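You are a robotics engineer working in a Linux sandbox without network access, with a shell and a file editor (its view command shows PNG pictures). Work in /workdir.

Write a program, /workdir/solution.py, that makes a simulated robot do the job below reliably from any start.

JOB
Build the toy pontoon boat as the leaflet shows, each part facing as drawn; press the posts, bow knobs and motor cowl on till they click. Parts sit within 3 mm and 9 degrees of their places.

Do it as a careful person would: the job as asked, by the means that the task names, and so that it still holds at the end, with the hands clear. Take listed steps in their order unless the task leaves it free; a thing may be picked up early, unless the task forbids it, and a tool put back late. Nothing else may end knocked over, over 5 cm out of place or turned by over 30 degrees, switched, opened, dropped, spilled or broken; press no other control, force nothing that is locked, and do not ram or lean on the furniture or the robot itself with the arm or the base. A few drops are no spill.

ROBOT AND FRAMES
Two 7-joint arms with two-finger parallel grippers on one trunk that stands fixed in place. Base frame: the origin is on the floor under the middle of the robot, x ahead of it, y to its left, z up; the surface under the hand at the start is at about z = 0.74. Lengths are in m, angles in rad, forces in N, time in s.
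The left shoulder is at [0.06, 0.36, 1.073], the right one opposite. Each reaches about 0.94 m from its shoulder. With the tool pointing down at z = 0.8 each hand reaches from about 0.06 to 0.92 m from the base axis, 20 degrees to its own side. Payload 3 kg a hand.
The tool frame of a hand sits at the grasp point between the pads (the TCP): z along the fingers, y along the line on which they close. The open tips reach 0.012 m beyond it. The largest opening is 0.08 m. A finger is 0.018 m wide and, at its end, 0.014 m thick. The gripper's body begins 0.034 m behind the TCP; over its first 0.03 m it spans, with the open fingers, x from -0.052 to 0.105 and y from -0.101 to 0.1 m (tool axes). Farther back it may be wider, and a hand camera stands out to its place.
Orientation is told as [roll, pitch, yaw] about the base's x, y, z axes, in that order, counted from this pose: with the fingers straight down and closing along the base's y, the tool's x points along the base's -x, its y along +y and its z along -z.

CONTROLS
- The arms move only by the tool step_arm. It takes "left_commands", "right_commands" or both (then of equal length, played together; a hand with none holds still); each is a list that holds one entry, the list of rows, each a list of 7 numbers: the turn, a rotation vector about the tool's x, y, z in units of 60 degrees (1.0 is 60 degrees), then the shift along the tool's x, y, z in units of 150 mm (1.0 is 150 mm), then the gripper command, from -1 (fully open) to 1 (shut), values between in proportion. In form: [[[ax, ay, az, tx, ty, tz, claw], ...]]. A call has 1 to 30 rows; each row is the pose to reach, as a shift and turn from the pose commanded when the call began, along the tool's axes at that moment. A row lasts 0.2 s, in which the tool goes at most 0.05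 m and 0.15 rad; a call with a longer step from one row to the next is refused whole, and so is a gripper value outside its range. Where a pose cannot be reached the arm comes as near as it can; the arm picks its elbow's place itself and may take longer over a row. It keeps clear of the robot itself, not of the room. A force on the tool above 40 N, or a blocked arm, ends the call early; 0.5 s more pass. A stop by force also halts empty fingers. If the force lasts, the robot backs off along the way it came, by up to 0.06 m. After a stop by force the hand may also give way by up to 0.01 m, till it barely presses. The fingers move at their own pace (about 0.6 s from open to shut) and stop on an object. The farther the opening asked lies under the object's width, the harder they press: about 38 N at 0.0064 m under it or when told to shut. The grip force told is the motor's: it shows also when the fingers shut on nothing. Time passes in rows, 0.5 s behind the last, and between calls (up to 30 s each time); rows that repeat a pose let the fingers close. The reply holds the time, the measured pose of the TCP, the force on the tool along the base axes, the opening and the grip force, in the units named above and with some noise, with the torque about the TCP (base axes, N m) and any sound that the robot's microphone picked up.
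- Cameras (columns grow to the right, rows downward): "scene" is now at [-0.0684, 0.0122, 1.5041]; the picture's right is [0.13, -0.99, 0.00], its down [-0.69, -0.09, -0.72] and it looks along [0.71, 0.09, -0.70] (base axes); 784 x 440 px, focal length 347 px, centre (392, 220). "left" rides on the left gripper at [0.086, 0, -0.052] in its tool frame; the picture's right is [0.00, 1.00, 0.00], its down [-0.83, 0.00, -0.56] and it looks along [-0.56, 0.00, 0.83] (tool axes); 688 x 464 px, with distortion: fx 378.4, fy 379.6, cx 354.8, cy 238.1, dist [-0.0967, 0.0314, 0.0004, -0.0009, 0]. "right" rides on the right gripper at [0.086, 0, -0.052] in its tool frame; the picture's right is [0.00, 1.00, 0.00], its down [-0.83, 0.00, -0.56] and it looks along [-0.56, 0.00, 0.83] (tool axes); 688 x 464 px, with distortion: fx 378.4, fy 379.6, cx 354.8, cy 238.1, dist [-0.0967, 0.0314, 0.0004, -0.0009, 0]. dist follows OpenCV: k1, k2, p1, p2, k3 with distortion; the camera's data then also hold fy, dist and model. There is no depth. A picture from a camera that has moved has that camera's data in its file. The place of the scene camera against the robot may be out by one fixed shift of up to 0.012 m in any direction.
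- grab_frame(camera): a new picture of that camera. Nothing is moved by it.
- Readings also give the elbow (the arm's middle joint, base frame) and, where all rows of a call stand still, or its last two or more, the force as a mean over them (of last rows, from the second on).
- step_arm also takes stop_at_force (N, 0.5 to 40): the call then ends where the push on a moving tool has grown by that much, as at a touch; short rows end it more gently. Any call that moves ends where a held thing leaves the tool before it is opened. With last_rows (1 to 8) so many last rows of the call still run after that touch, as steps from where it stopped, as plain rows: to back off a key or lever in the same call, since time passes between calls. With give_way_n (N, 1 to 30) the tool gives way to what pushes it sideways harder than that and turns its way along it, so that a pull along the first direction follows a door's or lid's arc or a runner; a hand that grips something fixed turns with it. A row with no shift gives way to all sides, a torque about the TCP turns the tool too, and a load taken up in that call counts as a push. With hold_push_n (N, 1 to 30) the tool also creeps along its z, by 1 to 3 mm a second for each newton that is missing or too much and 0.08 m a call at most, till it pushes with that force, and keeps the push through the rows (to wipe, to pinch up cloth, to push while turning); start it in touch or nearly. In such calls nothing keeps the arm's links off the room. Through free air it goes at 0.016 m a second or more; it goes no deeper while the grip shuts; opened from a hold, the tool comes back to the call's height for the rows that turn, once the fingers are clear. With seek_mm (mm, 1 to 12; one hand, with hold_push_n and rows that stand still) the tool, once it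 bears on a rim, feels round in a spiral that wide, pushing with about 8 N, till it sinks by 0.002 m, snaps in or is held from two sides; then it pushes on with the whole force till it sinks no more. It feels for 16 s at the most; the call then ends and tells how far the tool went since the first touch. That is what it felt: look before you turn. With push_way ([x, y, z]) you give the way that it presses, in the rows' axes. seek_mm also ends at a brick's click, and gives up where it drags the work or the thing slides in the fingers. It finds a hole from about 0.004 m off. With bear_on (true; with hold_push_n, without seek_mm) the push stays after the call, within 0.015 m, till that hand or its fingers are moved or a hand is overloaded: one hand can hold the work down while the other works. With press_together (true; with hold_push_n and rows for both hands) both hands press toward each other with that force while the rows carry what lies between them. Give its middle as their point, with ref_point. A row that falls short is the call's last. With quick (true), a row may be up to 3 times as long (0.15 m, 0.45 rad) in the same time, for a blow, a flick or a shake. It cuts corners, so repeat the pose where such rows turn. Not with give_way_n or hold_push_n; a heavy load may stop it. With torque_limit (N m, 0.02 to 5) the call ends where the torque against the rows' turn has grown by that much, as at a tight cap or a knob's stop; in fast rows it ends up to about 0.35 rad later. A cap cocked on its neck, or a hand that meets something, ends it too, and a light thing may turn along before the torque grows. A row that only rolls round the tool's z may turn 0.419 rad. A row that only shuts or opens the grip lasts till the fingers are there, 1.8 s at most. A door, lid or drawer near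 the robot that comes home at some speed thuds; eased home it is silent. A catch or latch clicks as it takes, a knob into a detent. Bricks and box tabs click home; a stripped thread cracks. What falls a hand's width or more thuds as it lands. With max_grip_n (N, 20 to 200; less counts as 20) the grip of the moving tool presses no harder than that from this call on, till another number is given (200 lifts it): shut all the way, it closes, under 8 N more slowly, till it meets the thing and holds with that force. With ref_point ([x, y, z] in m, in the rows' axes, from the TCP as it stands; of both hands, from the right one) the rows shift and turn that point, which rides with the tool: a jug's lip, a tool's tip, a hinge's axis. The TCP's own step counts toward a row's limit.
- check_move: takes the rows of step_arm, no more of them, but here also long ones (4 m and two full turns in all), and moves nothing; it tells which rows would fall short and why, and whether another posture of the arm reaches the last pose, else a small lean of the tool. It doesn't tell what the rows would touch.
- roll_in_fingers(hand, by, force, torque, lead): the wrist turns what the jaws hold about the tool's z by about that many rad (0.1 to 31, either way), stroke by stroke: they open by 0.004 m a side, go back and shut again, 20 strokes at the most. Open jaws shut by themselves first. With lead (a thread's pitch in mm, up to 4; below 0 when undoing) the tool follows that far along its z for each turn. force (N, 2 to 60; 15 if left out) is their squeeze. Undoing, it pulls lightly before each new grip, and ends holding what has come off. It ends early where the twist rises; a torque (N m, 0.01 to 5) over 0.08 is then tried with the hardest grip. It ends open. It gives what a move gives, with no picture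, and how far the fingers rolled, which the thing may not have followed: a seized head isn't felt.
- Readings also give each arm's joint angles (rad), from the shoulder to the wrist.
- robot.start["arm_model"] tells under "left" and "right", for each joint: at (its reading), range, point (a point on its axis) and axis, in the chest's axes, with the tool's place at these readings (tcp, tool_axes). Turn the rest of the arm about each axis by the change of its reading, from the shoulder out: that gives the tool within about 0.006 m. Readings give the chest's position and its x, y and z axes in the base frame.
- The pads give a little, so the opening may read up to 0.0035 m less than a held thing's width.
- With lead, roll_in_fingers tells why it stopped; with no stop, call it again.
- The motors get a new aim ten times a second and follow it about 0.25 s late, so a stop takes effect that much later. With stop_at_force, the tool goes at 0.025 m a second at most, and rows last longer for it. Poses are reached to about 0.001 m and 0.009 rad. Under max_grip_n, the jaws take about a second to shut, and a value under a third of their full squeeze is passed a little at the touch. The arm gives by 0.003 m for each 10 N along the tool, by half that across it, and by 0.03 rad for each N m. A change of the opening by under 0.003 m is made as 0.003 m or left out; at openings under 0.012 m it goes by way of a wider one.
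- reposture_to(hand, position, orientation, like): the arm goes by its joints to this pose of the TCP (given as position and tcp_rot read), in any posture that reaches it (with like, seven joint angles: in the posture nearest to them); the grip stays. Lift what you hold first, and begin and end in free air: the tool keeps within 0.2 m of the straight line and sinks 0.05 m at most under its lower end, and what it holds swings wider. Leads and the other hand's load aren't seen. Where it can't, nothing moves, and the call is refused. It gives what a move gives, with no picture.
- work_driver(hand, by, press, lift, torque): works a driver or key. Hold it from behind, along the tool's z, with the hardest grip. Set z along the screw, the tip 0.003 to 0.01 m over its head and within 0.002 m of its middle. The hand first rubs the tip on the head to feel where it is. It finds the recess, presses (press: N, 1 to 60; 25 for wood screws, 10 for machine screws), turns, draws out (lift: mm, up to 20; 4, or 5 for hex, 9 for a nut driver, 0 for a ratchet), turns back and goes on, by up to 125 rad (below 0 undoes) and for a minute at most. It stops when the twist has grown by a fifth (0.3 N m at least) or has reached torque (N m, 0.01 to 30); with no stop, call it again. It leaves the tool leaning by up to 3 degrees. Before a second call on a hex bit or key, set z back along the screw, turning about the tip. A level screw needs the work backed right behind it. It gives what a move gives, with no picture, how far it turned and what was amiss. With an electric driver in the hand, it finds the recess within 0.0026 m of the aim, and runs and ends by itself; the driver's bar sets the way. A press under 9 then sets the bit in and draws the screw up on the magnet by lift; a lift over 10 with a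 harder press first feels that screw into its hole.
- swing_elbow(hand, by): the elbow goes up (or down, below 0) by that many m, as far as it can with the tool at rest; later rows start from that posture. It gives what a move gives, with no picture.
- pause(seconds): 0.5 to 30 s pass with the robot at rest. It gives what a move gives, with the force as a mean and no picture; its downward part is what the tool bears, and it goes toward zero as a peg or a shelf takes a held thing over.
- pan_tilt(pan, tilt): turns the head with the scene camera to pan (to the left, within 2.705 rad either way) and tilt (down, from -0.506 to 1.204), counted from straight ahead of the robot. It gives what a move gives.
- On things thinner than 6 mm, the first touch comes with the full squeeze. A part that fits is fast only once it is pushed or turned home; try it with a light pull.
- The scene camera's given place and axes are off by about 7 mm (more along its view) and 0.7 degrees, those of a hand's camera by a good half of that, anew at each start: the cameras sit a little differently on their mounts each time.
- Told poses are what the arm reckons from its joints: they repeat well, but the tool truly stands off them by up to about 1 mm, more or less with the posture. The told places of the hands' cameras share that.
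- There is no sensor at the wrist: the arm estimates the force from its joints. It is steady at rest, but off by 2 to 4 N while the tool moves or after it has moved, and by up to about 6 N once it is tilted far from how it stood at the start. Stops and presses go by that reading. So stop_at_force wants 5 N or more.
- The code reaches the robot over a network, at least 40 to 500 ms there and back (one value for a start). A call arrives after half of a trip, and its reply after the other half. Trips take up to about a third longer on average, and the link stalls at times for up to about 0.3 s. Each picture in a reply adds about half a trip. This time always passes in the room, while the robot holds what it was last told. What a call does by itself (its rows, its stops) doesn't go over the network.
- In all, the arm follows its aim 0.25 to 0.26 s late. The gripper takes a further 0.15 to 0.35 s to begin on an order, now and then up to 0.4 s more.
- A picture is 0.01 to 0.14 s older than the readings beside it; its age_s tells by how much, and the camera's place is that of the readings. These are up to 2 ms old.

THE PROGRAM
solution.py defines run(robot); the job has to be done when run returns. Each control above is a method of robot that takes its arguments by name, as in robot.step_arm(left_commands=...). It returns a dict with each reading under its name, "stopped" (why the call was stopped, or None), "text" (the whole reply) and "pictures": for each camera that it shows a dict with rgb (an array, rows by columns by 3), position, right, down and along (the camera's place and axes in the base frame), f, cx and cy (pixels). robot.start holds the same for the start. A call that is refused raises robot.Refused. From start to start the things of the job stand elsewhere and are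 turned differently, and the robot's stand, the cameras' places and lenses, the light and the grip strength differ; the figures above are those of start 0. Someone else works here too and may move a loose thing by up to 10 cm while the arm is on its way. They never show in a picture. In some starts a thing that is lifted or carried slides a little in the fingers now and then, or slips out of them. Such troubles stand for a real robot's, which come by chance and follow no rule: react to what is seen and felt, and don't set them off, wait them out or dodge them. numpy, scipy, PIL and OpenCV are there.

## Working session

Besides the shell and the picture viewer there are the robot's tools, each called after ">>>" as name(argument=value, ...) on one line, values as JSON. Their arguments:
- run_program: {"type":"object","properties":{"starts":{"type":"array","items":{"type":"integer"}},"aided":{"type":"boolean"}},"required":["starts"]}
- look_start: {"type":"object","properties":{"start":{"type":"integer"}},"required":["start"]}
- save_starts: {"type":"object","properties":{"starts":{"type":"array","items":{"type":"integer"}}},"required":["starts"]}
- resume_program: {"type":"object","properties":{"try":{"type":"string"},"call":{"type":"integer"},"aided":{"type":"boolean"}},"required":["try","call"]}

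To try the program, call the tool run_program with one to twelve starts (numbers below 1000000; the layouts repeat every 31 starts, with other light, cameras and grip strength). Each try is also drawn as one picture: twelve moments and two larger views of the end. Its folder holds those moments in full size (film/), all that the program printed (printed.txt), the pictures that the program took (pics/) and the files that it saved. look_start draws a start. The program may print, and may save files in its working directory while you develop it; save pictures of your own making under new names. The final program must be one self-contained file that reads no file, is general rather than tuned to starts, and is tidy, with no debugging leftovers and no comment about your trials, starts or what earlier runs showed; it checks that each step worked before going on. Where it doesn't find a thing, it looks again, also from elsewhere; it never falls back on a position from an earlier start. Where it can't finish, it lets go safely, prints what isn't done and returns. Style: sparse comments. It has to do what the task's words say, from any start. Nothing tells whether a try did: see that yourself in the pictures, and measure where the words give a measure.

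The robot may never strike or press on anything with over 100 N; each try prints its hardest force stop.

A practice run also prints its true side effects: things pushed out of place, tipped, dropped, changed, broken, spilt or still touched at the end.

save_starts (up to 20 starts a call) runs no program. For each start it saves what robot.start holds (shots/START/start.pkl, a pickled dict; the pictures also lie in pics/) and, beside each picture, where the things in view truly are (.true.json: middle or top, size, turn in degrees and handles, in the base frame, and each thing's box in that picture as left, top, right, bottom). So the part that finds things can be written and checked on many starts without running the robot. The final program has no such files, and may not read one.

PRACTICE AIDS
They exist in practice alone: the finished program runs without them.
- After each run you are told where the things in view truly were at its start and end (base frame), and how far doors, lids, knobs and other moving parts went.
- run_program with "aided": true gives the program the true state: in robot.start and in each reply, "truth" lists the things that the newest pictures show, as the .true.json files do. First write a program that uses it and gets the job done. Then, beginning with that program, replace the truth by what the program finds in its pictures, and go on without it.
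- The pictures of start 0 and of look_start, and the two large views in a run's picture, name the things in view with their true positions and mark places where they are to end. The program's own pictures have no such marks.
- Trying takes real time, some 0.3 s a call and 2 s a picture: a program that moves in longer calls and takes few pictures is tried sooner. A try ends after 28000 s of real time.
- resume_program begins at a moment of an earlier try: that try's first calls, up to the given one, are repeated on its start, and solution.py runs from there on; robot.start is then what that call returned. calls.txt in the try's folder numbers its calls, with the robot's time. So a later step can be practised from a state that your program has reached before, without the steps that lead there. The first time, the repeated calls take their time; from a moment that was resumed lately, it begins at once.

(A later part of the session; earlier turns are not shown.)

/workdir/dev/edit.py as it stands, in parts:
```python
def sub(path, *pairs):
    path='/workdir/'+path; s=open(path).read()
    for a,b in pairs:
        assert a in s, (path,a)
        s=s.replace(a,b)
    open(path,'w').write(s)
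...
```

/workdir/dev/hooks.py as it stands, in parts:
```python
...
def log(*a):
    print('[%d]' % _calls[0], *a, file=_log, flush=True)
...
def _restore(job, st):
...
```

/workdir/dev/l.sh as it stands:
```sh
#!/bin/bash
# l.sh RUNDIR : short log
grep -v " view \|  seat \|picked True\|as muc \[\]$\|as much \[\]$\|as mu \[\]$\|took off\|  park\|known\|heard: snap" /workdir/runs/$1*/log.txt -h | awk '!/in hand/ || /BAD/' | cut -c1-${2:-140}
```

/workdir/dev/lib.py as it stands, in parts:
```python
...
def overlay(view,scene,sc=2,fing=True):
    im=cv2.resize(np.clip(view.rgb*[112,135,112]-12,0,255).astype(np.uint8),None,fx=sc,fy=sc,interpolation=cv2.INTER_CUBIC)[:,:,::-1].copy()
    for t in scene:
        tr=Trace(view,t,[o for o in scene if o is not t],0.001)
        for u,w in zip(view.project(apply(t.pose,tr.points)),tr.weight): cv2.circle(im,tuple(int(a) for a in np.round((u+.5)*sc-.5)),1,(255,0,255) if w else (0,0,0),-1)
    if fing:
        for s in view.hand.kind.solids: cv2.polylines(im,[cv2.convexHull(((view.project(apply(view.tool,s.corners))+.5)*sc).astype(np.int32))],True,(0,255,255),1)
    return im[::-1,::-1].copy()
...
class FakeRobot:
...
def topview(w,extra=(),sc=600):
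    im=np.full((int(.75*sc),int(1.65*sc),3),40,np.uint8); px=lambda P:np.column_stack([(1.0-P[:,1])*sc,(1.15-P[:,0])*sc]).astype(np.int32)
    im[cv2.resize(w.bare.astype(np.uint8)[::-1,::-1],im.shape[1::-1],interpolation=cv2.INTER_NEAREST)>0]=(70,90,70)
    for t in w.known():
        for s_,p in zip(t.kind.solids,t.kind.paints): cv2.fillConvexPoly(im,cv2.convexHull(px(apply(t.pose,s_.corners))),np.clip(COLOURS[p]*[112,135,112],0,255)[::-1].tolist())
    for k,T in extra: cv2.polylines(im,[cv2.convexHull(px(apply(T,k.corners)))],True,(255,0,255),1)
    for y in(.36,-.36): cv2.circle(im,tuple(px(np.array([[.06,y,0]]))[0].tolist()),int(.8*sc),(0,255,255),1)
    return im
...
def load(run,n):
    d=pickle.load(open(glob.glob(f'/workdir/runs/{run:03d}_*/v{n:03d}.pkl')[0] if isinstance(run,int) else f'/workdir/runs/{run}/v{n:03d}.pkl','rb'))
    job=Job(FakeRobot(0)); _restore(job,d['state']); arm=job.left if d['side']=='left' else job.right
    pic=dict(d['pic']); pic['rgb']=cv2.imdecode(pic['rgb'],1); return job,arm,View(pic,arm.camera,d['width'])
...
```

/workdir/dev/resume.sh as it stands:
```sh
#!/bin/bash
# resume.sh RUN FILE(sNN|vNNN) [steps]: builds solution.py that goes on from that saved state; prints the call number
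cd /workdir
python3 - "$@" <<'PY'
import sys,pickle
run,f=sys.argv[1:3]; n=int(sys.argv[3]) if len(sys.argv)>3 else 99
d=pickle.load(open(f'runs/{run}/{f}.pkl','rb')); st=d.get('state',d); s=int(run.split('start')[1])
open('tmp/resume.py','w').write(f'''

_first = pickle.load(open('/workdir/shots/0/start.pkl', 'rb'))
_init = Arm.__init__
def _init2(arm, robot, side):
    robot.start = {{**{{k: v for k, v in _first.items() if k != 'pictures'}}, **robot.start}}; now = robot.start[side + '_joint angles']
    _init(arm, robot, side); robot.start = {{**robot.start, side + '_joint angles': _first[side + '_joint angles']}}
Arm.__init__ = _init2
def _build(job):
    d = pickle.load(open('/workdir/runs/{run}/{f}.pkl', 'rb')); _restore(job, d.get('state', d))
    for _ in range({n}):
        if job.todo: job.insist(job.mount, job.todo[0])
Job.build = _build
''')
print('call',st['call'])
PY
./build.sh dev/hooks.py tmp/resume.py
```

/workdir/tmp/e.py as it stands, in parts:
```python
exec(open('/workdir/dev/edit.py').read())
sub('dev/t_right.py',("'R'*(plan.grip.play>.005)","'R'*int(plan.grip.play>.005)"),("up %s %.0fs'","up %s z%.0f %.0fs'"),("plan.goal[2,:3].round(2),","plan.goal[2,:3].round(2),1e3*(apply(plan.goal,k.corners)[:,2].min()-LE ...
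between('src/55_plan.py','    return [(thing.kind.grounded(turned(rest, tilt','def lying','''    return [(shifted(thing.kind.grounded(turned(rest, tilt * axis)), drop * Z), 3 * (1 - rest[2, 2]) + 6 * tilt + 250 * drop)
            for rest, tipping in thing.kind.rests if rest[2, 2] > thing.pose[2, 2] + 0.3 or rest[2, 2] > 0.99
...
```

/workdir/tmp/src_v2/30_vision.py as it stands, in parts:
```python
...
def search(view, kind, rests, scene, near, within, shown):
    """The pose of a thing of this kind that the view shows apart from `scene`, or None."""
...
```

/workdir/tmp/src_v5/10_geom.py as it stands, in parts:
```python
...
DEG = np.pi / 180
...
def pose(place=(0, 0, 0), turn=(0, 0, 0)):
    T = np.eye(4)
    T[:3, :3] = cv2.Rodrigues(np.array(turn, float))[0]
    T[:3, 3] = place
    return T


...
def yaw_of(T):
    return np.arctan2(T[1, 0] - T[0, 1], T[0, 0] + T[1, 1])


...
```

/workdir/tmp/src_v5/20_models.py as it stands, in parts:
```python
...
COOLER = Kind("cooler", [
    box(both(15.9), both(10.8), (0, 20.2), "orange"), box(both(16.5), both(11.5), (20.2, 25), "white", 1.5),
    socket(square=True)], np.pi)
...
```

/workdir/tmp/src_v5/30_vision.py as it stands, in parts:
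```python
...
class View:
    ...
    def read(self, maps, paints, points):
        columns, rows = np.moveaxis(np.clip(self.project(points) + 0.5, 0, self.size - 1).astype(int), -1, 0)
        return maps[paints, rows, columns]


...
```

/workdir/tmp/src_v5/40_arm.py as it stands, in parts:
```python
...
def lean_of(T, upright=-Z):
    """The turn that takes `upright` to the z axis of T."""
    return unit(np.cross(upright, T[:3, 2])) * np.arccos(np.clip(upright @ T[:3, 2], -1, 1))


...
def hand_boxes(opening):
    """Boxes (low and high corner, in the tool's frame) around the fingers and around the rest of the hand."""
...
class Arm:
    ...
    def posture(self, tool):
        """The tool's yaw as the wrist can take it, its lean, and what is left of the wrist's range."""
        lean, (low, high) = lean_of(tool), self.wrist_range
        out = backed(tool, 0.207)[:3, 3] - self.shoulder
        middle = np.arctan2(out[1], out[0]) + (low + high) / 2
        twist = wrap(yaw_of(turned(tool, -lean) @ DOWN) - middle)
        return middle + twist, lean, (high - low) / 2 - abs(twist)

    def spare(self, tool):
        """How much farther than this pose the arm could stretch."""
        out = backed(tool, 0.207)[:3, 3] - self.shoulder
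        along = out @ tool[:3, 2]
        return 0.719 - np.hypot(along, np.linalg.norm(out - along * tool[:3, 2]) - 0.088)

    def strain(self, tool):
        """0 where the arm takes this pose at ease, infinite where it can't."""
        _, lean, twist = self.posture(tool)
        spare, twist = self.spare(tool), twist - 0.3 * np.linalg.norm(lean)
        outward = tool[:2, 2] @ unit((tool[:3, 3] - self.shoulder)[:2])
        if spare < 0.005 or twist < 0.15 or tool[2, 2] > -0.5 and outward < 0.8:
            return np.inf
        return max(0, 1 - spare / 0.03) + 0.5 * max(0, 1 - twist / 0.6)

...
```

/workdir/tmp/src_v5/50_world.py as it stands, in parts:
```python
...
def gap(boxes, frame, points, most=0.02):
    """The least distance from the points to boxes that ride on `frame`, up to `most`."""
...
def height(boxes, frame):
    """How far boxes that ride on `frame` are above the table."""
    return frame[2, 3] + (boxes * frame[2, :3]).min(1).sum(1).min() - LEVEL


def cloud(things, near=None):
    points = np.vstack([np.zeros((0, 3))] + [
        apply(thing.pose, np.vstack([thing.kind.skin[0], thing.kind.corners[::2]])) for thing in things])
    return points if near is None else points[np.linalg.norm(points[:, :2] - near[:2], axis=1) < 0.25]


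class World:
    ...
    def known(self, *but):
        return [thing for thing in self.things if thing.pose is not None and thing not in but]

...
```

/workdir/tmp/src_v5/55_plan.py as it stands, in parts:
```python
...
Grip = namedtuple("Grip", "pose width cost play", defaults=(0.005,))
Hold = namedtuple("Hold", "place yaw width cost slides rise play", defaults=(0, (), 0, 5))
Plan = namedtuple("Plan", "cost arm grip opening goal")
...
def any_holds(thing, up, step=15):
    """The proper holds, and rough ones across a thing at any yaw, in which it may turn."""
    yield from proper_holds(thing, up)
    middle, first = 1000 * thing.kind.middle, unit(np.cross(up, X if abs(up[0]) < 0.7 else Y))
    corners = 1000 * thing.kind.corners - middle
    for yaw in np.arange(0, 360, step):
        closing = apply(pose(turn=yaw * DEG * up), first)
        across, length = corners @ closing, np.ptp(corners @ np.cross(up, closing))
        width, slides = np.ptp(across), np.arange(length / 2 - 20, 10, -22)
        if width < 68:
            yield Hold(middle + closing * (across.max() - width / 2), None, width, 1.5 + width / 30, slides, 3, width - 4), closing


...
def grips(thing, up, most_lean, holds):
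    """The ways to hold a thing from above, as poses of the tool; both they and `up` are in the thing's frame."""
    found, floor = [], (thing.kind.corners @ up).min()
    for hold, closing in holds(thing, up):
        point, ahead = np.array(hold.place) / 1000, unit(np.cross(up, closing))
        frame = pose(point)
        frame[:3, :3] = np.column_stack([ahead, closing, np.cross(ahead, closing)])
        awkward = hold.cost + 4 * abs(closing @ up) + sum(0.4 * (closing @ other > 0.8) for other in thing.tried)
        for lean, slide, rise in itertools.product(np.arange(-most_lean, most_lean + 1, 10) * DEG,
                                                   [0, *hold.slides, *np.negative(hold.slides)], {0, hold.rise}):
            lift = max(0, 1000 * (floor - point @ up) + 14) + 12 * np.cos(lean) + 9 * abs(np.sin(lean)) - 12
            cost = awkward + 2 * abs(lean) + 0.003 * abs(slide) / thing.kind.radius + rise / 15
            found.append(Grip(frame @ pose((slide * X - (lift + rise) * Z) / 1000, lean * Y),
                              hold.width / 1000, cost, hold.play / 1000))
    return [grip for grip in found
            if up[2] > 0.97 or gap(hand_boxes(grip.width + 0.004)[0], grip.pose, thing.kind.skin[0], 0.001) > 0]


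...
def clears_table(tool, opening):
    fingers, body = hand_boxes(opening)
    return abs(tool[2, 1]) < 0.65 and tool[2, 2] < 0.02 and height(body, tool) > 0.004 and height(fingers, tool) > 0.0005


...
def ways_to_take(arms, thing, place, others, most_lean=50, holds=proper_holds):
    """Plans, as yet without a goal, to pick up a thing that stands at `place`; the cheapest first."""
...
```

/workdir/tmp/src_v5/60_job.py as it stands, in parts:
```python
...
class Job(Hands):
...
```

>>> run_program(starts=[31,32,34,35,38,40])

```text
start 31: the program ran to its end; ended at 280 s after 156 calls; force stops 0; side effects: none; picture: runs/024_start31/film.png
truly, at the start (base frame, m): boat hull middle [0.82, 0.175, 0.768], turned -95.0 degrees; middle plank middle [0.706, 0.401, 0.749], turned -4.0 degrees; red edged plank middle [0.765, 0.621, 0.749], turned 7.0 degrees; green edged plank middle [0.731, 0.481, 0.749], turned 2.0 degrees; toy bench middle [0.652, -0.12, 0.757], turned -54.0 degrees; toy bench middle [0.773, -0.064, 0.757], turned -87.0 degrees; toy bench middle [0.832, -0.127, 0.757], turned -89.0 degrees; helm console middle [0.887, -0.141, 0.763], turned -104.0 degrees; helm chair middle [0.719, -0.125, 0.761], turned -59.0 degrees; toy table middle [0.675, -0.205, 0.756], turned -92.0 degrees; toy cooler middle [0.87, -0.242, 0.752], turned -52.0 degrees; toy outboard middle [0.78, -0.279, 0.768], turned -99.0 degrees; boat canopy middle [0.646, 0.255, 0.75], turned 8.0 degrees; motor cowl middle [0.791, -0.219, 0.752], turned -56.0 degrees; red bow knob middle [0.573, -0.129, 0.748], turned -122.0 degrees; green bow knob middle [0.558, -0.07, 0.748], turned -73.0 degrees
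truly, at the end (base frame, m): boat hull middle [0.69, 0.267, 0.768], turned -5.0 degrees; middle plank middle [0.698, 0.266, 0.787], turned -5.0 degrees; red edged plank middle [0.702, 0.316, 0.787], turned -5.0 degrees; green edged plank middle [0.694, 0.217, 0.787], turned -5.0 degrees; toy bench middle [0.652, -0.12, 0.757], turned -54.0 degrees; toy bench middle [0.773, -0.064, 0.757], turned -87.0 degrees; toy bench middle [0.832, -0.127, 0.757], turned -89.0 degrees; helm console middle [0.887, -0.141, 0.763], turned -104.0 degrees; helm chair middle [0.719, -0.125, 0.761], turned -59.0 degrees; toy table middle [0.675, -0.205, 0.756], turned -92.0 degrees; toy cooler middle [0.958, -0.262, 0.752], turned -42.0 degrees; toy outboard middle [0.78, -0.279, 0.768], turned -99.0 degrees; boat canopy middle [0.621, 0.742, 0.75], turned 90.0 degrees; motor cowl middle [0.791, -0.219, 0.752], turned -56.0 degrees; red bow knob middle [0.573, -0.129, 0.748], turned -122.0 degrees; green bow knob middle [0.558, -0.07, 0.748], turned -73.0 degrees
Stopped, as there is no way to move the cooler. Not mounted: cooler, toy table, bench, bench, bench, helm chair, helm console, outboard, green bow knob, red bow knob, motor cowl, post, post, post, post, canopy.

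start 32: the program ran to its end; ended at 1503 s after 791 calls; force stops 0; side effects: none; picture: runs/024_start32/film.png
truly, at the start (base frame, m): boat hull middle [0.807, 0.159, 0.768], turned -78.0 degrees; middle plank middle [0.717, 0.39, 0.749], turned 0.0 degrees; red edged plank middle [0.778, 0.591, 0.749], turned -2.0 degrees; green edged plank middle [0.717, 0.484, 0.749], turned -1.0 degrees; toy bench middle [0.641, -0.102, 0.757], turned -100.0 degrees; toy bench middle [0.776, -0.114, 0.757], turned -92.0 degrees; toy bench middle [0.885, -0.084, 0.757], turned -104.0 degrees; helm console middle [0.907, -0.211, 0.763], turned -85.0 degrees; helm chair middle [0.707, -0.138, 0.761], turned -90.0 degrees; toy table middle [0.723, -0.066, 0.756], turned -89.0 degrees; toy cooler middle [0.802, -0.184, 0.752], turned -88.0 degrees; toy outboard middle [0.75, -0.244, 0.768], turned -65.0 degrees; boat canopy middle [0.606, 0.251, 0.75], turned -7.0 degrees; motor cowl middle [0.731, -0.303, 0.752], turned -99.0 degrees; red bow knob middle [0.715, -0.184, 0.748], turned -62.0 degrees; green bow knob middle [0.553, -0.133, 0.748], turned -67.0 degrees
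truly, at the end (base frame, m): boat hull middle [0.695, 0.237, 0.768], turned -10.0 degrees; middle plank middle [0.704, 0.235, 0.787], turned -10.0 degrees; red edged plank middle [0.713, 0.285, 0.787], turned -10.0 degrees; green edged plank middle [0.695, 0.186, 0.787], turned -10.0 degrees; toy bench middle [0.653, 0.296, 0.804], turned -10.0 degrees; toy bench middle [0.77, 0.277, 0.804], turned -10.0 degrees; toy bench middle [0.751, 0.174, 0.804], turned 170.0 degrees; helm console middle [0.66, 0.194, 0.81], turned -10.0 degrees; helm chair middle [0.618, 0.201, 0.808], turned -10.0 degrees; toy table middle [0.761, 0.226, 0.803], turned -98.0 degrees; toy cooler middle [0.625, 0.249, 0.799], turned 170.0 degrees; toy outboard middle [0.543, 0.263, 0.78], turned -10.0 degrees; boat canopy middle [0.645, 0.245, 0.873], turned 170.0 degrees; motor cowl middle [0.543, 0.263, 0.811], turned 78.0 degrees; red bow knob middle [0.825, 0.273, 0.796], turned 100.0 degrees; green bow knob middle [0.805, 0.159, 0.796], turned -87.0 degrees

start 34: the program ran to its end; ended at 1205 s after 704 calls; force stops 0; side effects: none; picture: runs/024_start34/film.png
truly, at the start (base frame, m): boat hull middle [0.804, 0.188, 0.768], turned -95.0 degrees; middle plank middle [0.705, 0.405, 0.749], turned 0.0 degrees; red edged plank middle [0.727, 0.586, 0.749], turned 5.0 degrees; green edged plank middle [0.691, 0.471, 0.749], turned -1.0 degrees; toy bench middle [0.677, -0.037, 0.757], turned -92.0 degrees; toy bench middle [0.773, -0.111, 0.757], turned -114.0 degrees; toy bench middle [0.853, -0.107, 0.757], turned -88.0 degrees; helm console middle [0.853, -0.194, 0.763], turned -92.0 degrees; helm chair middle [0.746, -0.217, 0.761], turned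 -118.0 degrees; toy table middle [0.692, -0.144, 0.756], turned -102.0 degrees; toy cooler middle [0.852, -0.271, 0.752], turned -52.0 degrees; toy outboard middle [0.632, -0.24, 0.768], turned -88.0 degrees; boat canopy middle [0.614, 0.264, 0.75], turned -8.0 degrees; motor cowl middle [0.74, -0.305, 0.752], turned -93.0 degrees; red bow knob middle [0.573, -0.121, 0.748], turned -84.0 degrees; green bow knob middle [0.697, -0.243, 0.748], turned -112.0 degrees
truly, at the end (base frame, m): boat hull middle [0.696, 0.262, 0.768], turned -10.0 degrees; middle plank middle [0.704, 0.261, 0.787], turned -10.0 degrees; red edged plank middle [0.713, 0.309, 0.787], turned -10.0 degrees; green edged plank middle [0.695, 0.211, 0.787], turned -10.0 degrees; toy bench middle [0.654, 0.322, 0.804], turned -11.0 degrees; toy bench middle [0.77, 0.301, 0.804], turned -11.0 degrees; toy bench middle [0.751, 0.199, 0.804], turned 169.0 degrees; helm console middle [0.66, 0.219, 0.81], turned -11.0 degrees; helm chair middle [0.618, 0.227, 0.808], turned -10.0 degrees; toy table middle [0.761, 0.25, 0.803], turned -112.0 degrees; toy cooler middle [0.625, 0.275, 0.799], turned -11.0 degrees; toy outboard middle [0.543, 0.29, 0.78], turned -11.0 degrees; boat canopy middle [0.646, 0.271, 0.873], turned 170.0 degrees; motor cowl middle [0.544, 0.29, 0.811], turned 77.0 degrees; red bow knob middle [0.826, 0.297, 0.796], turned -106.0 degrees; green bow knob middle [0.805, 0.183, 0.796], turned 59.0 degrees

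start 35: the program ran to its end; ended at 1337 s after 766 calls; force stops 0; side effects: none; picture: runs/024_start35/film.png
truly, at the start (base frame, m): boat hull middle [0.784, 0.121, 0.768], turned -92.0 degrees; middle plank middle [0.67, 0.353, 0.749], turned 0.0 degrees; red edged plank middle [0.772, 0.619, 0.749], turned -12.0 degrees; green edged plank middle [0.712, 0.475, 0.749], turned 0.0 degrees; toy bench middle [0.649, -0.113, 0.757], turned -84.0 degrees; toy bench middle [0.753, -0.129, 0.757], turned -77.0 degrees; toy bench middle [0.826, -0.106, 0.757], turned -78.0 degrees; helm console middle [0.824, -0.215, 0.763], turned -100.0 degrees; helm chair middle [0.743, -0.207, 0.761], turned -90.0 degrees; toy table middle [0.665, -0.242, 0.756], turned -108.0 degrees; toy cooler middle [0.843, -0.271, 0.752], turned -62.0 degrees; toy outboard middle [0.771, -0.284, 0.768], turned -78.0 degrees; boat canopy middle [0.601, 0.218, 0.75], turned -5.0 degrees; motor cowl middle [0.578, -0.238, 0.752], turned -122.0 degrees; red bow knob middle [0.582, -0.111, 0.748], turned -79.0 degrees; green bow knob middle [0.637, -0.192, 0.748], turned -111.0 degrees
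truly, at the end (base frame, m): boat hull middle [0.686, 0.207, 0.768], turned -10.0 degrees; middle plank middle [0.694, 0.205, 0.787], turned -10.0 degrees; red edged plank middle [0.703, 0.255, 0.787], turned -10.0 degrees; green edged plank middle [0.686, 0.156, 0.787], turned -10.0 degrees; toy bench middle [0.644, 0.267, 0.804], turned -10.0 degrees; toy bench middle [0.76, 0.247, 0.804], turned -10.0 degrees; toy bench middle [0.742, 0.145, 0.804], turned 170.0 degrees; helm console middle [0.651, 0.164, 0.81], turned -10.0 degrees; helm chair middle [0.608, 0.171, 0.808], turned -10.0 degrees; toy table middle [0.751, 0.196, 0.803], turned 63.0 degrees; toy cooler middle [0.616, 0.219, 0.799], turned -10.0 degrees; toy outboard middle [0.533, 0.233, 0.78], turned -9.0 degrees; boat canopy middle [0.635, 0.216, 0.873], turned 170.0 degrees; motor cowl middle [0.534, 0.233, 0.811], turned -129.0 degrees; red bow knob middle [0.816, 0.243, 0.796], turned -138.0 degrees; green bow knob middle [0.796, 0.129, 0.796], turned -95.0 degrees

start 38: the program ran to its end; ended at 1547 s after 747 calls; force stops 0; side effects: none; picture: runs/024_start38/film.png
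truly, at the start (base frame, m): boat hull middle [0.784, 0.138, 0.768], turned -88.0 degrees; middle plank middle [0.714, 0.395, 0.749], turned 1.0 degrees; red edged plank middle [0.75, 0.62, 0.749], turned 27.0 degrees; green edged plank middle [0.739, 0.47, 0.749], turned 0.0 degrees; toy bench middle [0.687, -0.118, 0.757], turned -100.0 degrees; toy bench middle [0.769, -0.09, 0.757], turned -81.0 degrees; toy bench middle [0.846, -0.128, 0.757], turned -84.0 degrees; helm console middle [0.895, -0.222, 0.763], turned -118.0 degrees; helm chair middle [0.755, -0.235, 0.761], turned -84.0 degrees; toy table middle [0.662, -0.215, 0.756], turned -87.0 degrees; toy cooler middle [0.858, -0.308, 0.752], turned -65.0 degrees; toy outboard middle [0.756, -0.313, 0.768], turned -91.0 degrees; boat canopy middle [0.614, 0.273, 0.75], turned -4.0 degrees; motor cowl middle [0.679, -0.288, 0.752], turned -67.0 degrees; red bow knob middle [0.654, -0.016, 0.748], turned -53.0 degrees; green bow knob middle [0.543, -0.195, 0.748], turned -122.0 degrees
truly, at the end (base frame, m): boat hull middle [0.697, 0.236, 0.768], turned -10.0 degrees; middle plank middle [0.705, 0.235, 0.787], turned -10.0 degrees; red edged plank middle [0.714, 0.285, 0.787], turned -10.0 degrees; green edged plank middle [0.697, 0.186, 0.787], turned -10.0 degrees; toy bench middle [0.655, 0.297, 0.804], turned -10.0 degrees; toy bench middle [0.772, 0.277, 0.804], turned -10.0 degrees; toy bench middle [0.753, 0.174, 0.804], turned 170.0 degrees; helm console middle [0.663, 0.194, 0.81], turned -10.0 degrees; helm chair middle [0.62, 0.201, 0.808], turned -10.0 degrees; toy table middle [0.763, 0.225, 0.803], turned 84.0 degrees; toy cooler middle [0.627, 0.248, 0.799], turned 170.0 degrees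; toy outboard middle [0.544, 0.263, 0.78], turned -10.0 degrees; boat canopy middle [0.646, 0.245, 0.873], turned 170.0 degrees; motor cowl middle [0.544, 0.263, 0.811], turned 100.0 degrees; red bow knob middle [0.826, 0.273, 0.796], turned -29.0 degrees; green bow knob middle [0.807, 0.159, 0.796], turned -146.0 degrees

start 40: the program ran to its end; ended at 1178 s after 697 calls; force stops 0; side effects: none; picture: runs/024_start40/film.png
truly, at the start (base frame, m): boat hull middle [0.817, 0.149, 0.768], turned -105.0 degrees; middle plank middle [0.702, 0.407, 0.749], turned 0.0 degrees; red edged plank middle [0.765, 0.612, 0.749], turned -19.0 degrees; green edged plank middle [0.684, 0.483, 0.749], turned -4.0 degrees; toy bench middle [0.664, -0.082, 0.757], turned -86.0 degrees; toy bench middle [0.77, -0.086, 0.757], turned -101.0 degrees; toy bench middle [0.845, -0.128, 0.757], turned -68.0 degrees; helm console middle [0.938, -0.211, 0.763], turned -95.0 degrees; helm chair middle [0.824, -0.207, 0.761], turned -64.0 degrees; toy table middle [0.643, -0.166, 0.756], turned -126.0 degrees; toy cooler middle [0.884, -0.313, 0.752], turned -106.0 degrees; toy outboard middle [0.751, -0.251, 0.768], turned -65.0 degrees; boat canopy middle [0.602, 0.29, 0.75], turned -4.0 degrees; motor cowl middle [0.604, -0.248, 0.752], turned -69.0 degrees; red bow knob middle [0.56, -0.038, 0.748], turned -67.0 degrees; green bow knob middle [0.72, -0.149, 0.748], turned -117.0 degrees
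truly, at the end (base frame, m): boat hull middle [0.762, 0.197, 0.768], turned -100.0 degrees; middle plank middle [0.761, 0.189, 0.787], turned -100.0 degrees; red edged plank middle [0.81, 0.18, 0.787], turned -100.0 degrees; green edged plank middle [0.711, 0.198, 0.787], turned -100.0 degrees; toy bench middle [0.802, 0.122, 0.804], turned -101.0 degrees; toy bench middle [0.699, 0.141, 0.804], turned 79.0 degrees; helm console middle [0.72, 0.232, 0.81], turned -100.0 degrees; helm chair middle [0.727, 0.275, 0.808], turned -100.0 degrees; toy table middle [0.751, 0.132, 0.803], turned 136.0 degrees; toy cooler middle [0.775, 0.268, 0.799], turned 80.0 degrees; toy outboard middle [0.79, 0.35, 0.78], turned -100.0 degrees; boat canopy middle [0.771, 0.248, 0.873], turned -100.0 degrees; motor cowl middle [0.79, 0.349, 0.811], turned -168.0 degrees; red bow knob middle [0.798, 0.068, 0.796], turned -175.0 degrees; green bow knob middle [0.684, 0.088, 0.796], turned -58.0 degrees; canopy post middle [0.724, 0.31, 0.829], turned 80.0 degrees
```

```bash
cd /workdir && dev/l.sh 024_start31 170 | tail -22; for s in 32 34 35 38 40; do echo "== $s"; dev/l.sh 024_start$s 170 | grep -v "check True\|push 10 N to -\?[0-2]\.\|STEP\|\] pick \|push 26"; done
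```

```text
[89] STEP 1 red edged plank
[89] pick red edged plank left at [765. 625. 740.] yaw 7 cost 0.00 lean 0 open 65 grip [ 0.  0. 15.] to [703. 320. 785.] -5  
[110]    push 10 N to -1.1 False
[114]    check True [-0.19  0.17  0.5 ] [ 0.14  0.15 -0.19] sh0.73 c0.66 p0.55 e0.98 f0.75
[114] STEP 2 green edged plank
[114] pick green edged plank left at [731. 484. 740.] yaw 2 cost 0.00 lean 0 open 65 grip [30.  0. 15.] to [695. 219. 785.] -5  
[136]    push 10 N to -1.2 False
[140]    check True [-0.16  0.08  0.29] [0.06 0.14 0.01] sh0.61 c0.72 p0.57 e0.97 f0.80
[140] STEP 3 cooler
[140] pick cooler right at [ 870. -242.  740.] yaw 129 cost 6.52 lean 20 open 55 grip [ 0.    0.   16.33] to [ 800. -400.  740.] 90  rough
[149]    picked False w 55.0 [1.9 0.4 1.2]
[149] TROUBLE there is no way to move the cooler
[150] STEP 3 cooler
[150] TROUBLE there is no way to move the cooler
[151] STEP 3 cooler
[151] TROUBLE there is no way to move the cooler
[152] STEP 3 cooler
[152] TROUBLE there is no way to move the cooler
[153] STEP 3 cooler
[153] TROUBLE there is no way to move the cooler
[154] STEP 3 cooler
[154] TROUBLE there is no way to move the cooler
== 32
[29] HUNT post rack
[47]    rummaged 21 2 post rack True [617.  35. 786.] [0. 0. 1.] 0.90/0.97 0.96/0.86 0.91/0.79
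[182]    picked False w 49.2 [-1.5 -0.4 -1. ]
[182] HUNT cooler
[189]    rummaged 50 9 cooler True [723. 132. 753.] [0. 0. 1.] 0.80/0.82 0.82/0.95 0.81/0.97
[189]    obstacle post [645.  98. 790.]
[483]    push 10 N to 8.2 False
[664] REVIEW []
== 34
[29] HUNT post rack
[42]    rummaged 18 2 post rack True [586.  82. 786.] [0. 0. 1.] 0.90/0.87 0.86/0.91 0.89/0.92
[106]    picked False w 65.1 [ 0.2 -2.4  0.7]
[197]    push 10 N to 7.5 False
[305]    picked False w 80.0 [1.  0.1 0.1]
[589] REVIEW []
== 35
[29] HUNT post rack
[42]    rummaged 18 2 post rack True [578.  29. 786.] [0. 0. 1.] 0.93/0.81 0.96/0.88 0.96/0.96
[153]    obstacle outboard [ 770. -285.  768.]
[177]    picked False w 36.7 [-0.6  2.2  0.1]
[474] TROUBLE the boat is not in sight
[477]    push 7 N to -54.3 False
[480] HUNT hull
[487]    rummaged 97 1 hull True [688. 206. 785.] [0. 0. 1.] 0.87/0.76 0.88/0.77 0.85/0.84
[487] HUNT helm console
[494]    rummaged 100 4 helm console True [675. 392. 763.] [0. 0. 1.] 0.86/0.93 0.85/0.86 0.87/0.88
[625] REVIEW []
== 38
[111]    push 10 N to 11.0 False
[138]     step_arm stopped in row 6 (left hand): the held thing left the tool; the comman 0.0329 0.0799 [0.7271, 0.3892, 0.8272] [0.4979, -0.5999, 1.0303] []
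[138] TROUBLE the green edged plank has slipped out
[139] HUNT green edged plank
[146]    rummaged 36 4 green edged plank True [731. 432. 749.] [0. 0. 1.] 0.96/0.94 0.93/0.89 0.89/0.93
[410]    push 10 N to 9.2 False
[623] REVIEW []
== 40
[29] HUNT cooler
[36]    rummaged 16 12 cooler False [ 501. -192.  752.] [0. 0. 1.] 0.47/0.11 0.24/0.02 0.88/0.35
[46]    rummaged 21 12 cooler True [ 884. -313.  753.] [0. 0. 1.] 0.86/0.95 0.86/0.96 0.88/0.93
[109]    push 10 N to 10.5 False
[139]    push 10 N to -3.7 False
[218]    picked False w 25.4 [2.  0.4 0.6]
[301]    in hand moved [0. 0. 0.] [0. 0. 0.] sh0.73 c0.68 p0.42 e0.54 f0.49 BAD
[312]    picked False w 25.3 [-0.1  1.9  1. ]
[572] REVIEW []
```

```bash
cd /workdir && grep " view " runs/024_start31/log.txt | tail -2 | cut -c1-80; cat > tmp/t.py <<'EOF'
exec(open('/workdir/dev/lib.py').read())
job=Job(FakeRobot(0)); _restore(job,pickle.load(open('runs/024_start31/s03.pkl','rb'))); w=job.world
t=[t for t in w.things if t.kind is COOLER][0]; oth=w.known(t); print(t.pose[:3,3], yaw_of(t.pose)/DEG, w.leaflet.pose[:3,3], yaw_of(w.leaflet.pose)/DEG)
for name,o in (('all',oth),('leaflet',[w.leaflet]),('none',[])):
    ways=ways_to_take(job.arms,t,t.pose,o,holds=any_holds); print(name,len(ways))
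    for way in ways[:4]: print('  ',way.arm.side, '%.2f'%way.cost, way.grip.pose[:3,3]*1e3, lean_of(t.pose@way.grip.pose)/DEG, way.grip.width, way.opening, way.arm.spare(t.pose@way.grip.pose))
n=int(sorted(glob.glob('runs/024_start31/v*.pkl'))[-1][-7:-4]); j,a,v=load('024_start31',n)
a=topview(w); b=overlay(v,j.world.known(),1); cv2.imwrite('tmp/m.png',np.hstack([cv2.resize(a,None,fx=464/a.shape[0],fy=464/a.shape[0]),b]))
EOF
timeout 200 python3 tmp/t.py
```

```text
[144] view 35 right [ 869.9 -241.5  845. ] q [-0.22  1.08  0.53  1.2  -0.69  0.6
[148] view 36 right [ 870.4 -241.9  790.8] q [-0.18  1.19  0.49  1.14 -0.71  0.6
[ 0.958 -0.261  0.74 ] 138.29227433071355 [1.046 0.066 0.74 ] 18.0
all 0
leaflet 0
none 0
```

View /workdir/tmp/m.png

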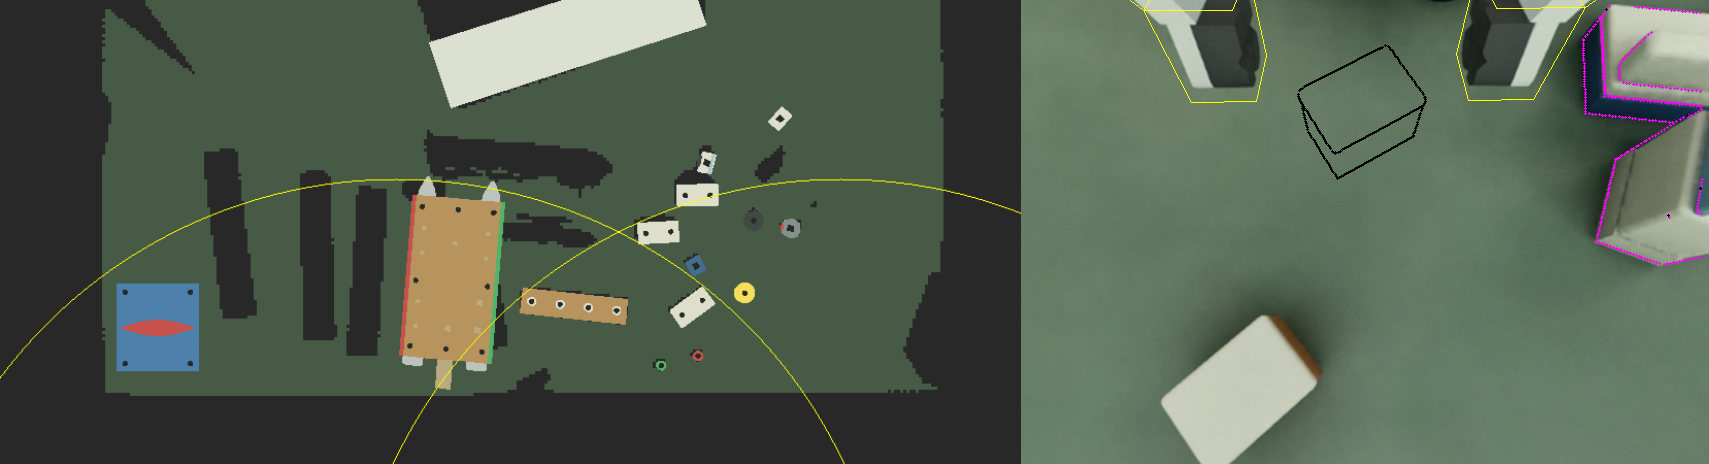

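```bash
cd /workdir && cat > tmp/t.py <<'EOF'
import glob,re,numpy as np
for f in sorted(glob.glob('runs/0[12]*/log.txt')):
    if f[5:8] in ('017','018','020','021','022','023') or f.startswith('runs/019_start37'): continue
    L=open(f).read().split('\n'); last=None; n=0
    for l in L:
        m=re.search(r'pick (.*?) (left|right) at \[(.*?)\]',l)
        if m:
            p=np.array(m[3].split(),float); n+=1
            if last and last[2] and last[0]==m[1] and np.linalg.norm(p-last[1])>12: print(f[5:-8],n,m[1],last[1][:2],p[:2],'%.0f'%np.linalg.norm(p-last[1]),'r %.0f'%min(np.hypot(p[0]-60,p[1]-y) for y in(360,-360)))
            last=[m[1],p,False]
        if 'picked False' in l: last[2]=True
    print('   ',f[5:-8],n,'picks') if 0 else None
EOF
python3 tmp/t.py; ls -d runs/0[12]* | wc -l
```

```text
016_start4 2 canopy [599. 216.] [622. 197.] 30 r 585
019_start10 9 cooler [ 555. -155.] [ 600. -171.] 48 r 572
024_start34 5 red edged plank [708. 586.] [728. 588.] 20 r 706
024_start40 9 bench [663. -81.] [678. -30.] 53 r 701
33
```

```bash
cd /workdir && cat > tmp/e1.py <<'EOF'
exec(open('/workdir/dev/edit.py').read())
sub('src/55_plan.py',
('''Hold = namedtuple("Hold", "place yaw width cost slides rise play", defaults=(0, (), 0, 5))''',
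 '''Hold = namedtuple("Hold", "place yaw width cost slides rise play by_tips", defaults=(0, (), 0, 5, ()))'''),
('''            yield Hold(middle + closing * (across.max() - width / 2), None, width, 1.5 + width / 30, slides, 3, width - 4), closing
''','''            place = middle + closing * (across.max() - width / 2)
            yield Hold(place, None, width, 1.5 + width / 30, slides, 3, width - 4, by_tips=(8, 15)), closing
'''),
('''        for lean, slide, rise in itertools.product(np.arange(-most_lean, most_lean + 1, 10) * DEG,
                                                   [0, *hold.slides, *np.negative(hold.slides)], {0, hold.rise}):
            lift = max(0, 1000 * (floor - point @ up) + 14) + 12 * np.cos(lean) + 9 * abs(np.sin(lean)) - 12
            cost = awkward + 2 * abs(lean) + 0.003 * abs(slide) / thing.kind.radius + rise / 15
            found.append(Grip(frame @ pose((slide * X - (lift + rise) * Z) / 1000, lean * Y),
                              hold.width / 1000, cost, hold.play / 1000))
''','''        for lean in np.arange(-most_lean, most_lean + 1, 10) * DEG:
            lift = max(0, 1000 * (floor - point @ up) + 14) + 12 * np.cos(lean) + 9 * abs(np.sin(lean)) - 12
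            short = [-np.sign(lean) * slide for slide in hold.by_tips if abs(lean) > 35 * DEG]
            for slide, rise in itertools.product([0, *hold.slides, *np.negative(hold.slides), *short], {0, hold.rise}):
                cost = awkward + 2 * abs(lean) + 0.003 * abs(slide) / thing.kind.radius + rise / 15
                found.append(Grip(frame @ pose((slide * X - (lift + rise) * Z) / 1000, lean * Y),
                                  hold.width / 1000, cost, hold.play / 1000))
'''))
sub('src/40_arm.py',('spare < 0.005 or','spare < 0.002 or'))
EOF
python3 tmp/e1.py; cat > tmp/t.py <<'EOF'
exec(open('/workdir/dev/lib.py').read())
job=Job(FakeRobot(0)); _restore(job,pickle.load(open('runs/024_start31/s03.pkl','rb'))); w=job.world
t=[t for t in w.things if t.kind is COOLER][0]; oth=w.known(t)
ways=ways_to_take(job.arms,t,t.pose,oth,holds=any_holds); print(len(ways))
for way in ways[:4]: print('  ',way.arm.side, '%.2f'%way.cost, way.grip.pose[:3,3]*1e3, lean_of(t.pose@way.grip.pose)/DEG, way.grip.width, way.opening, way.arm.spare(t.pose@way.grip.pose))
print(max(job.right.spare(t.pose@g.pose) for g in grips(t,Z,50,any_holds)))
EOF
timeout 200 python3 tmp/t.py
```

```text
0
0.0018288814445388546
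```

```bash
cd /workdir && sed -i 's/by_tips=(8, 15)/by_tips=(8, 16)/' src/55_plan.py && timeout 100 python3 tmp/t.py && dev/resume.sh 024_start31 s03 1
```

```text
0
0.0027663657795562457
call 154
```

```bash
cd /workdir && cat >> tmp/t.py <<'EOF'
for g in sorted(grips(t,Z,50,any_holds),key=lambda g:-job.right.spare(t.pose@g.pose))[:10]:
    tool=t.pose@g.pose; f,b=hand_boxes(g.width); print('%.1f'%(1e3*job.right.spare(tool)),(tool[:3,3]*1e3).round(),tool[:3,2].round(2),tool[2,0].round(2),clears_table(tool,g.width),'%.1f %.1f'%(1e3*height(b,tool),1e3*height(f,tool)),job.right.strain(tool),np.round(job.right.posture(tool)[2],2),'%.1f'%(1e3*gap(b,g.pose,t.kind.corners)),'%.1f'%(1e3*gap(b,tool,cloud(oth))))
EOF
timeout 100 python3 tmp/t.py
```

```text
0
0.0027663657795562457
2.8 [ 942. -262.  760.] [ 0.76  0.04 -0.64] 0.77 True 4.9 5.0 1.1499403972800522 0.57 20.0 0.0
2.8 [ 942. -262.  760.] [ 0.76  0.04 -0.64] -0.77 False -36.0 5.0 0.9077878073481251 2.01 20.0 0.0
2.7 [ 943. -266.  760.] [ 0.73  0.24 -0.64] 0.77 True 4.9 5.0 inf 0.25 20.0 0.0
2.7 [ 943. -266.  760.] [ 0.73  0.24 -0.64] -0.77 False -36.0 5.0 0.910225067813907 2.34 20.0 0.0
1.9 [ 942. -258.  760.] [ 0.75 -0.16 -0.64] -0.77 False -36.0 5.0 inf 1.69 20.0 0.0
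1.9 [ 942. -258.  760.] [ 0.75 -0.16 -0.64] 0.77 True 4.9 5.0 inf 0.89 20.0 0.0
1.7 [ 942. -262.  757.] [ 0.76  0.04 -0.64] 0.77 False 1.9 2.0 inf 0.57 20.0 0.0
1.7 [ 942. -262.  757.] [ 0.76  0.04 -0.64] -0.77 False -39.0 2.0 inf 2.01 20.0 0.0
1.7 [ 943. -266.  757.] [ 0.73  0.24 -0.64] 0.77 False 1.9 2.0 inf 0.25 20.0 0.0
1.7 [ 943. -266.  757.] [ 0.73  0.24 -0.64] -0.77 False -39.0 2.0 inf 2.34 20.0 0.0
```

>>> resume_program(try="024_start31", call=154)

```text
start 31: the program ran to its end; ended at 2159 s after 1360 calls; force stops 0; side effects: none; picture: runs/025_start31/film.png
truly, at the start (base frame, m): boat hull middle [0.82, 0.175, 0.768], turned -95.0 degrees; middle plank middle [0.706, 0.401, 0.749], turned -4.0 degrees; red edged plank middle [0.765, 0.621, 0.749], turned 7.0 degrees; green edged plank middle [0.731, 0.481, 0.749], turned 2.0 degrees; toy bench middle [0.652, -0.12, 0.757], turned -54.0 degrees; toy bench middle [0.773, -0.064, 0.757], turned -87.0 degrees; toy bench middle [0.832, -0.127, 0.757], turned -89.0 degrees; helm console middle [0.887, -0.141, 0.763], turned -104.0 degrees; helm chair middle [0.719, -0.125, 0.761], turned -59.0 degrees; toy table middle [0.675, -0.205, 0.756], turned -92.0 degrees; toy cooler middle [0.87, -0.242, 0.752], turned -52.0 degrees; toy outboard middle [0.78, -0.279, 0.768], turned -99.0 degrees; boat canopy middle [0.646, 0.255, 0.75], turned 8.0 degrees; motor cowl middle [0.791, -0.219, 0.752], turned -56.0 degrees; red bow knob middle [0.573, -0.129, 0.748], turned -122.0 degrees; green bow knob middle [0.558, -0.07, 0.748], turned -73.0 degrees
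truly, at the end (base frame, m): boat hull middle [0.69, 0.267, 0.768], turned -5.0 degrees; middle plank middle [0.698, 0.266, 0.787], turned -5.0 degrees; red edged plank middle [0.702, 0.316, 0.787], turned -5.0 degrees; green edged plank middle [0.694, 0.217, 0.787], turned -5.0 degrees; toy bench middle [0.652, -0.12, 0.757], turned -54.0 degrees; toy bench middle [0.773, -0.064, 0.757], turned -87.0 degrees; toy bench middle [0.832, -0.127, 0.757], turned -89.0 degrees; helm console middle [0.887, -0.141, 0.763], turned -104.0 degrees; helm chair middle [0.704, -0.376, 0.761], turned 120.0 degrees; toy table middle [0.659, -0.261, 0.756], turned -92.0 degrees; toy cooler middle [0.958, -0.262, 0.752], turned -42.0 degrees; toy outboard middle [0.78, -0.279, 0.768], turned -99.0 degrees; boat canopy middle [0.621, 0.742, 0.75], turned 90.0 degrees; motor cowl middle [0.791, -0.219, 0.752], turned -56.0 degrees; red bow knob middle [0.573, -0.129, 0.748], turned -122.0 degrees; green bow knob middle [0.558, -0.07, 0.748], turned -73.0 degrees
Stopped, as the cooler can't be picked up. Not mounted: cooler, toy table, bench, bench, bench, helm chair, helm console, outboard, green bow knob, red bow knob, motor cowl, post, post, post, post, canopy.
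```

```bash
cd /workdir && dev/l.sh 025_start31 170 | head -24
```

```text
[154] STEP 3 cooler
[154]    obstacle toy table [ 676. -204.  757.]
[154] pick toy table right at [ 676. -204.  740.] yaw -0 cost 2.28 lean 0 open 48 grip [ 0.  0. 28.] to [ 660. -260.  740.] 0  
[175]    obstacle helm chair [ 720. -126.  761.]
[175] pick helm chair right at [ 720. -126.  740.] yaw -59 cost 3.45 lean 0 open 23 grip [-8.5  0.  35. ] to [ 705. -375.  740.] -60  
[195]    obstacle helm chair [ 705. -375.  761.]
[195] pick helm chair right at [ 705. -375.  740.] yaw -60 cost 2.70 lean 0 open 23 grip [-8.5  0.  35. ] to [ 705. -375.  740.] -60  
[215]    obstacle helm chair [ 705. -375.  761.]
[215] pick helm chair right at [ 705. -375.  740.] yaw -60 cost 2.70 lean 0 open 23 grip [-8.5  0.  35. ] to [ 705. -375.  740.] -60  
[233]    obstacle helm chair [ 705. -375.  761.]
[233] pick helm chair right at [ 705. -375.  740.] yaw -60 cost 2.70 lean 0 open 23 grip [-8.5  0.  35. ] to [ 705. -375.  740.] -60  
[253]    obstacle helm chair [ 705. -375.  761.]
[253] pick helm chair right at [ 705. -375.  740.] yaw -60 cost 2.70 lean 0 open 23 grip [-8.5  0.  35. ] to [ 705. -375.  740.] -60  
[270]    obstacle helm chair [ 705. -375.  761.]
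[270] pick helm chair right at [ 705. -375.  740.] yaw -60 cost 2.70 lean 0 open 23 grip [-8.5  0.  35. ] to [ 705. -375.  740.] -60  
[288]    obstacle helm chair [ 705. -375.  761.]
[288] pick helm chair right at [ 705. -375.  740.] yaw -60 cost 2.70 lean 0 open 23 grip [-8.5  0.  35. ] to [ 705. -375.  740.] -60  
[307]    obstacle helm chair [ 705. -375.  761.]
[307] pick helm chair right at [ 705. -375.  740.] yaw -60 cost 2.70 lean 0 open 23 grip [-8.5  0.  35. ] to [ 705. -375.  740.] -60  
[325]    obstacle helm chair [ 705. -375.  761.]
[325] pick helm chair right at [ 705. -375.  740.] yaw -60 cost 2.70 lean 0 open 23 grip [-8.5  0.  35. ] to [ 705. -375.  740.] -60  
[343]    obstacle helm chair [ 705. -375.  761.]
[343] pick helm chair right at [ 705. -375.  740.] yaw -60 cost 2.70 lean 0 open 23 grip [-8.5  0.  35. ] to [ 705. -375.  740.] -60  
[362]    obstacle helm chair [ 705. -375.  761.]
```

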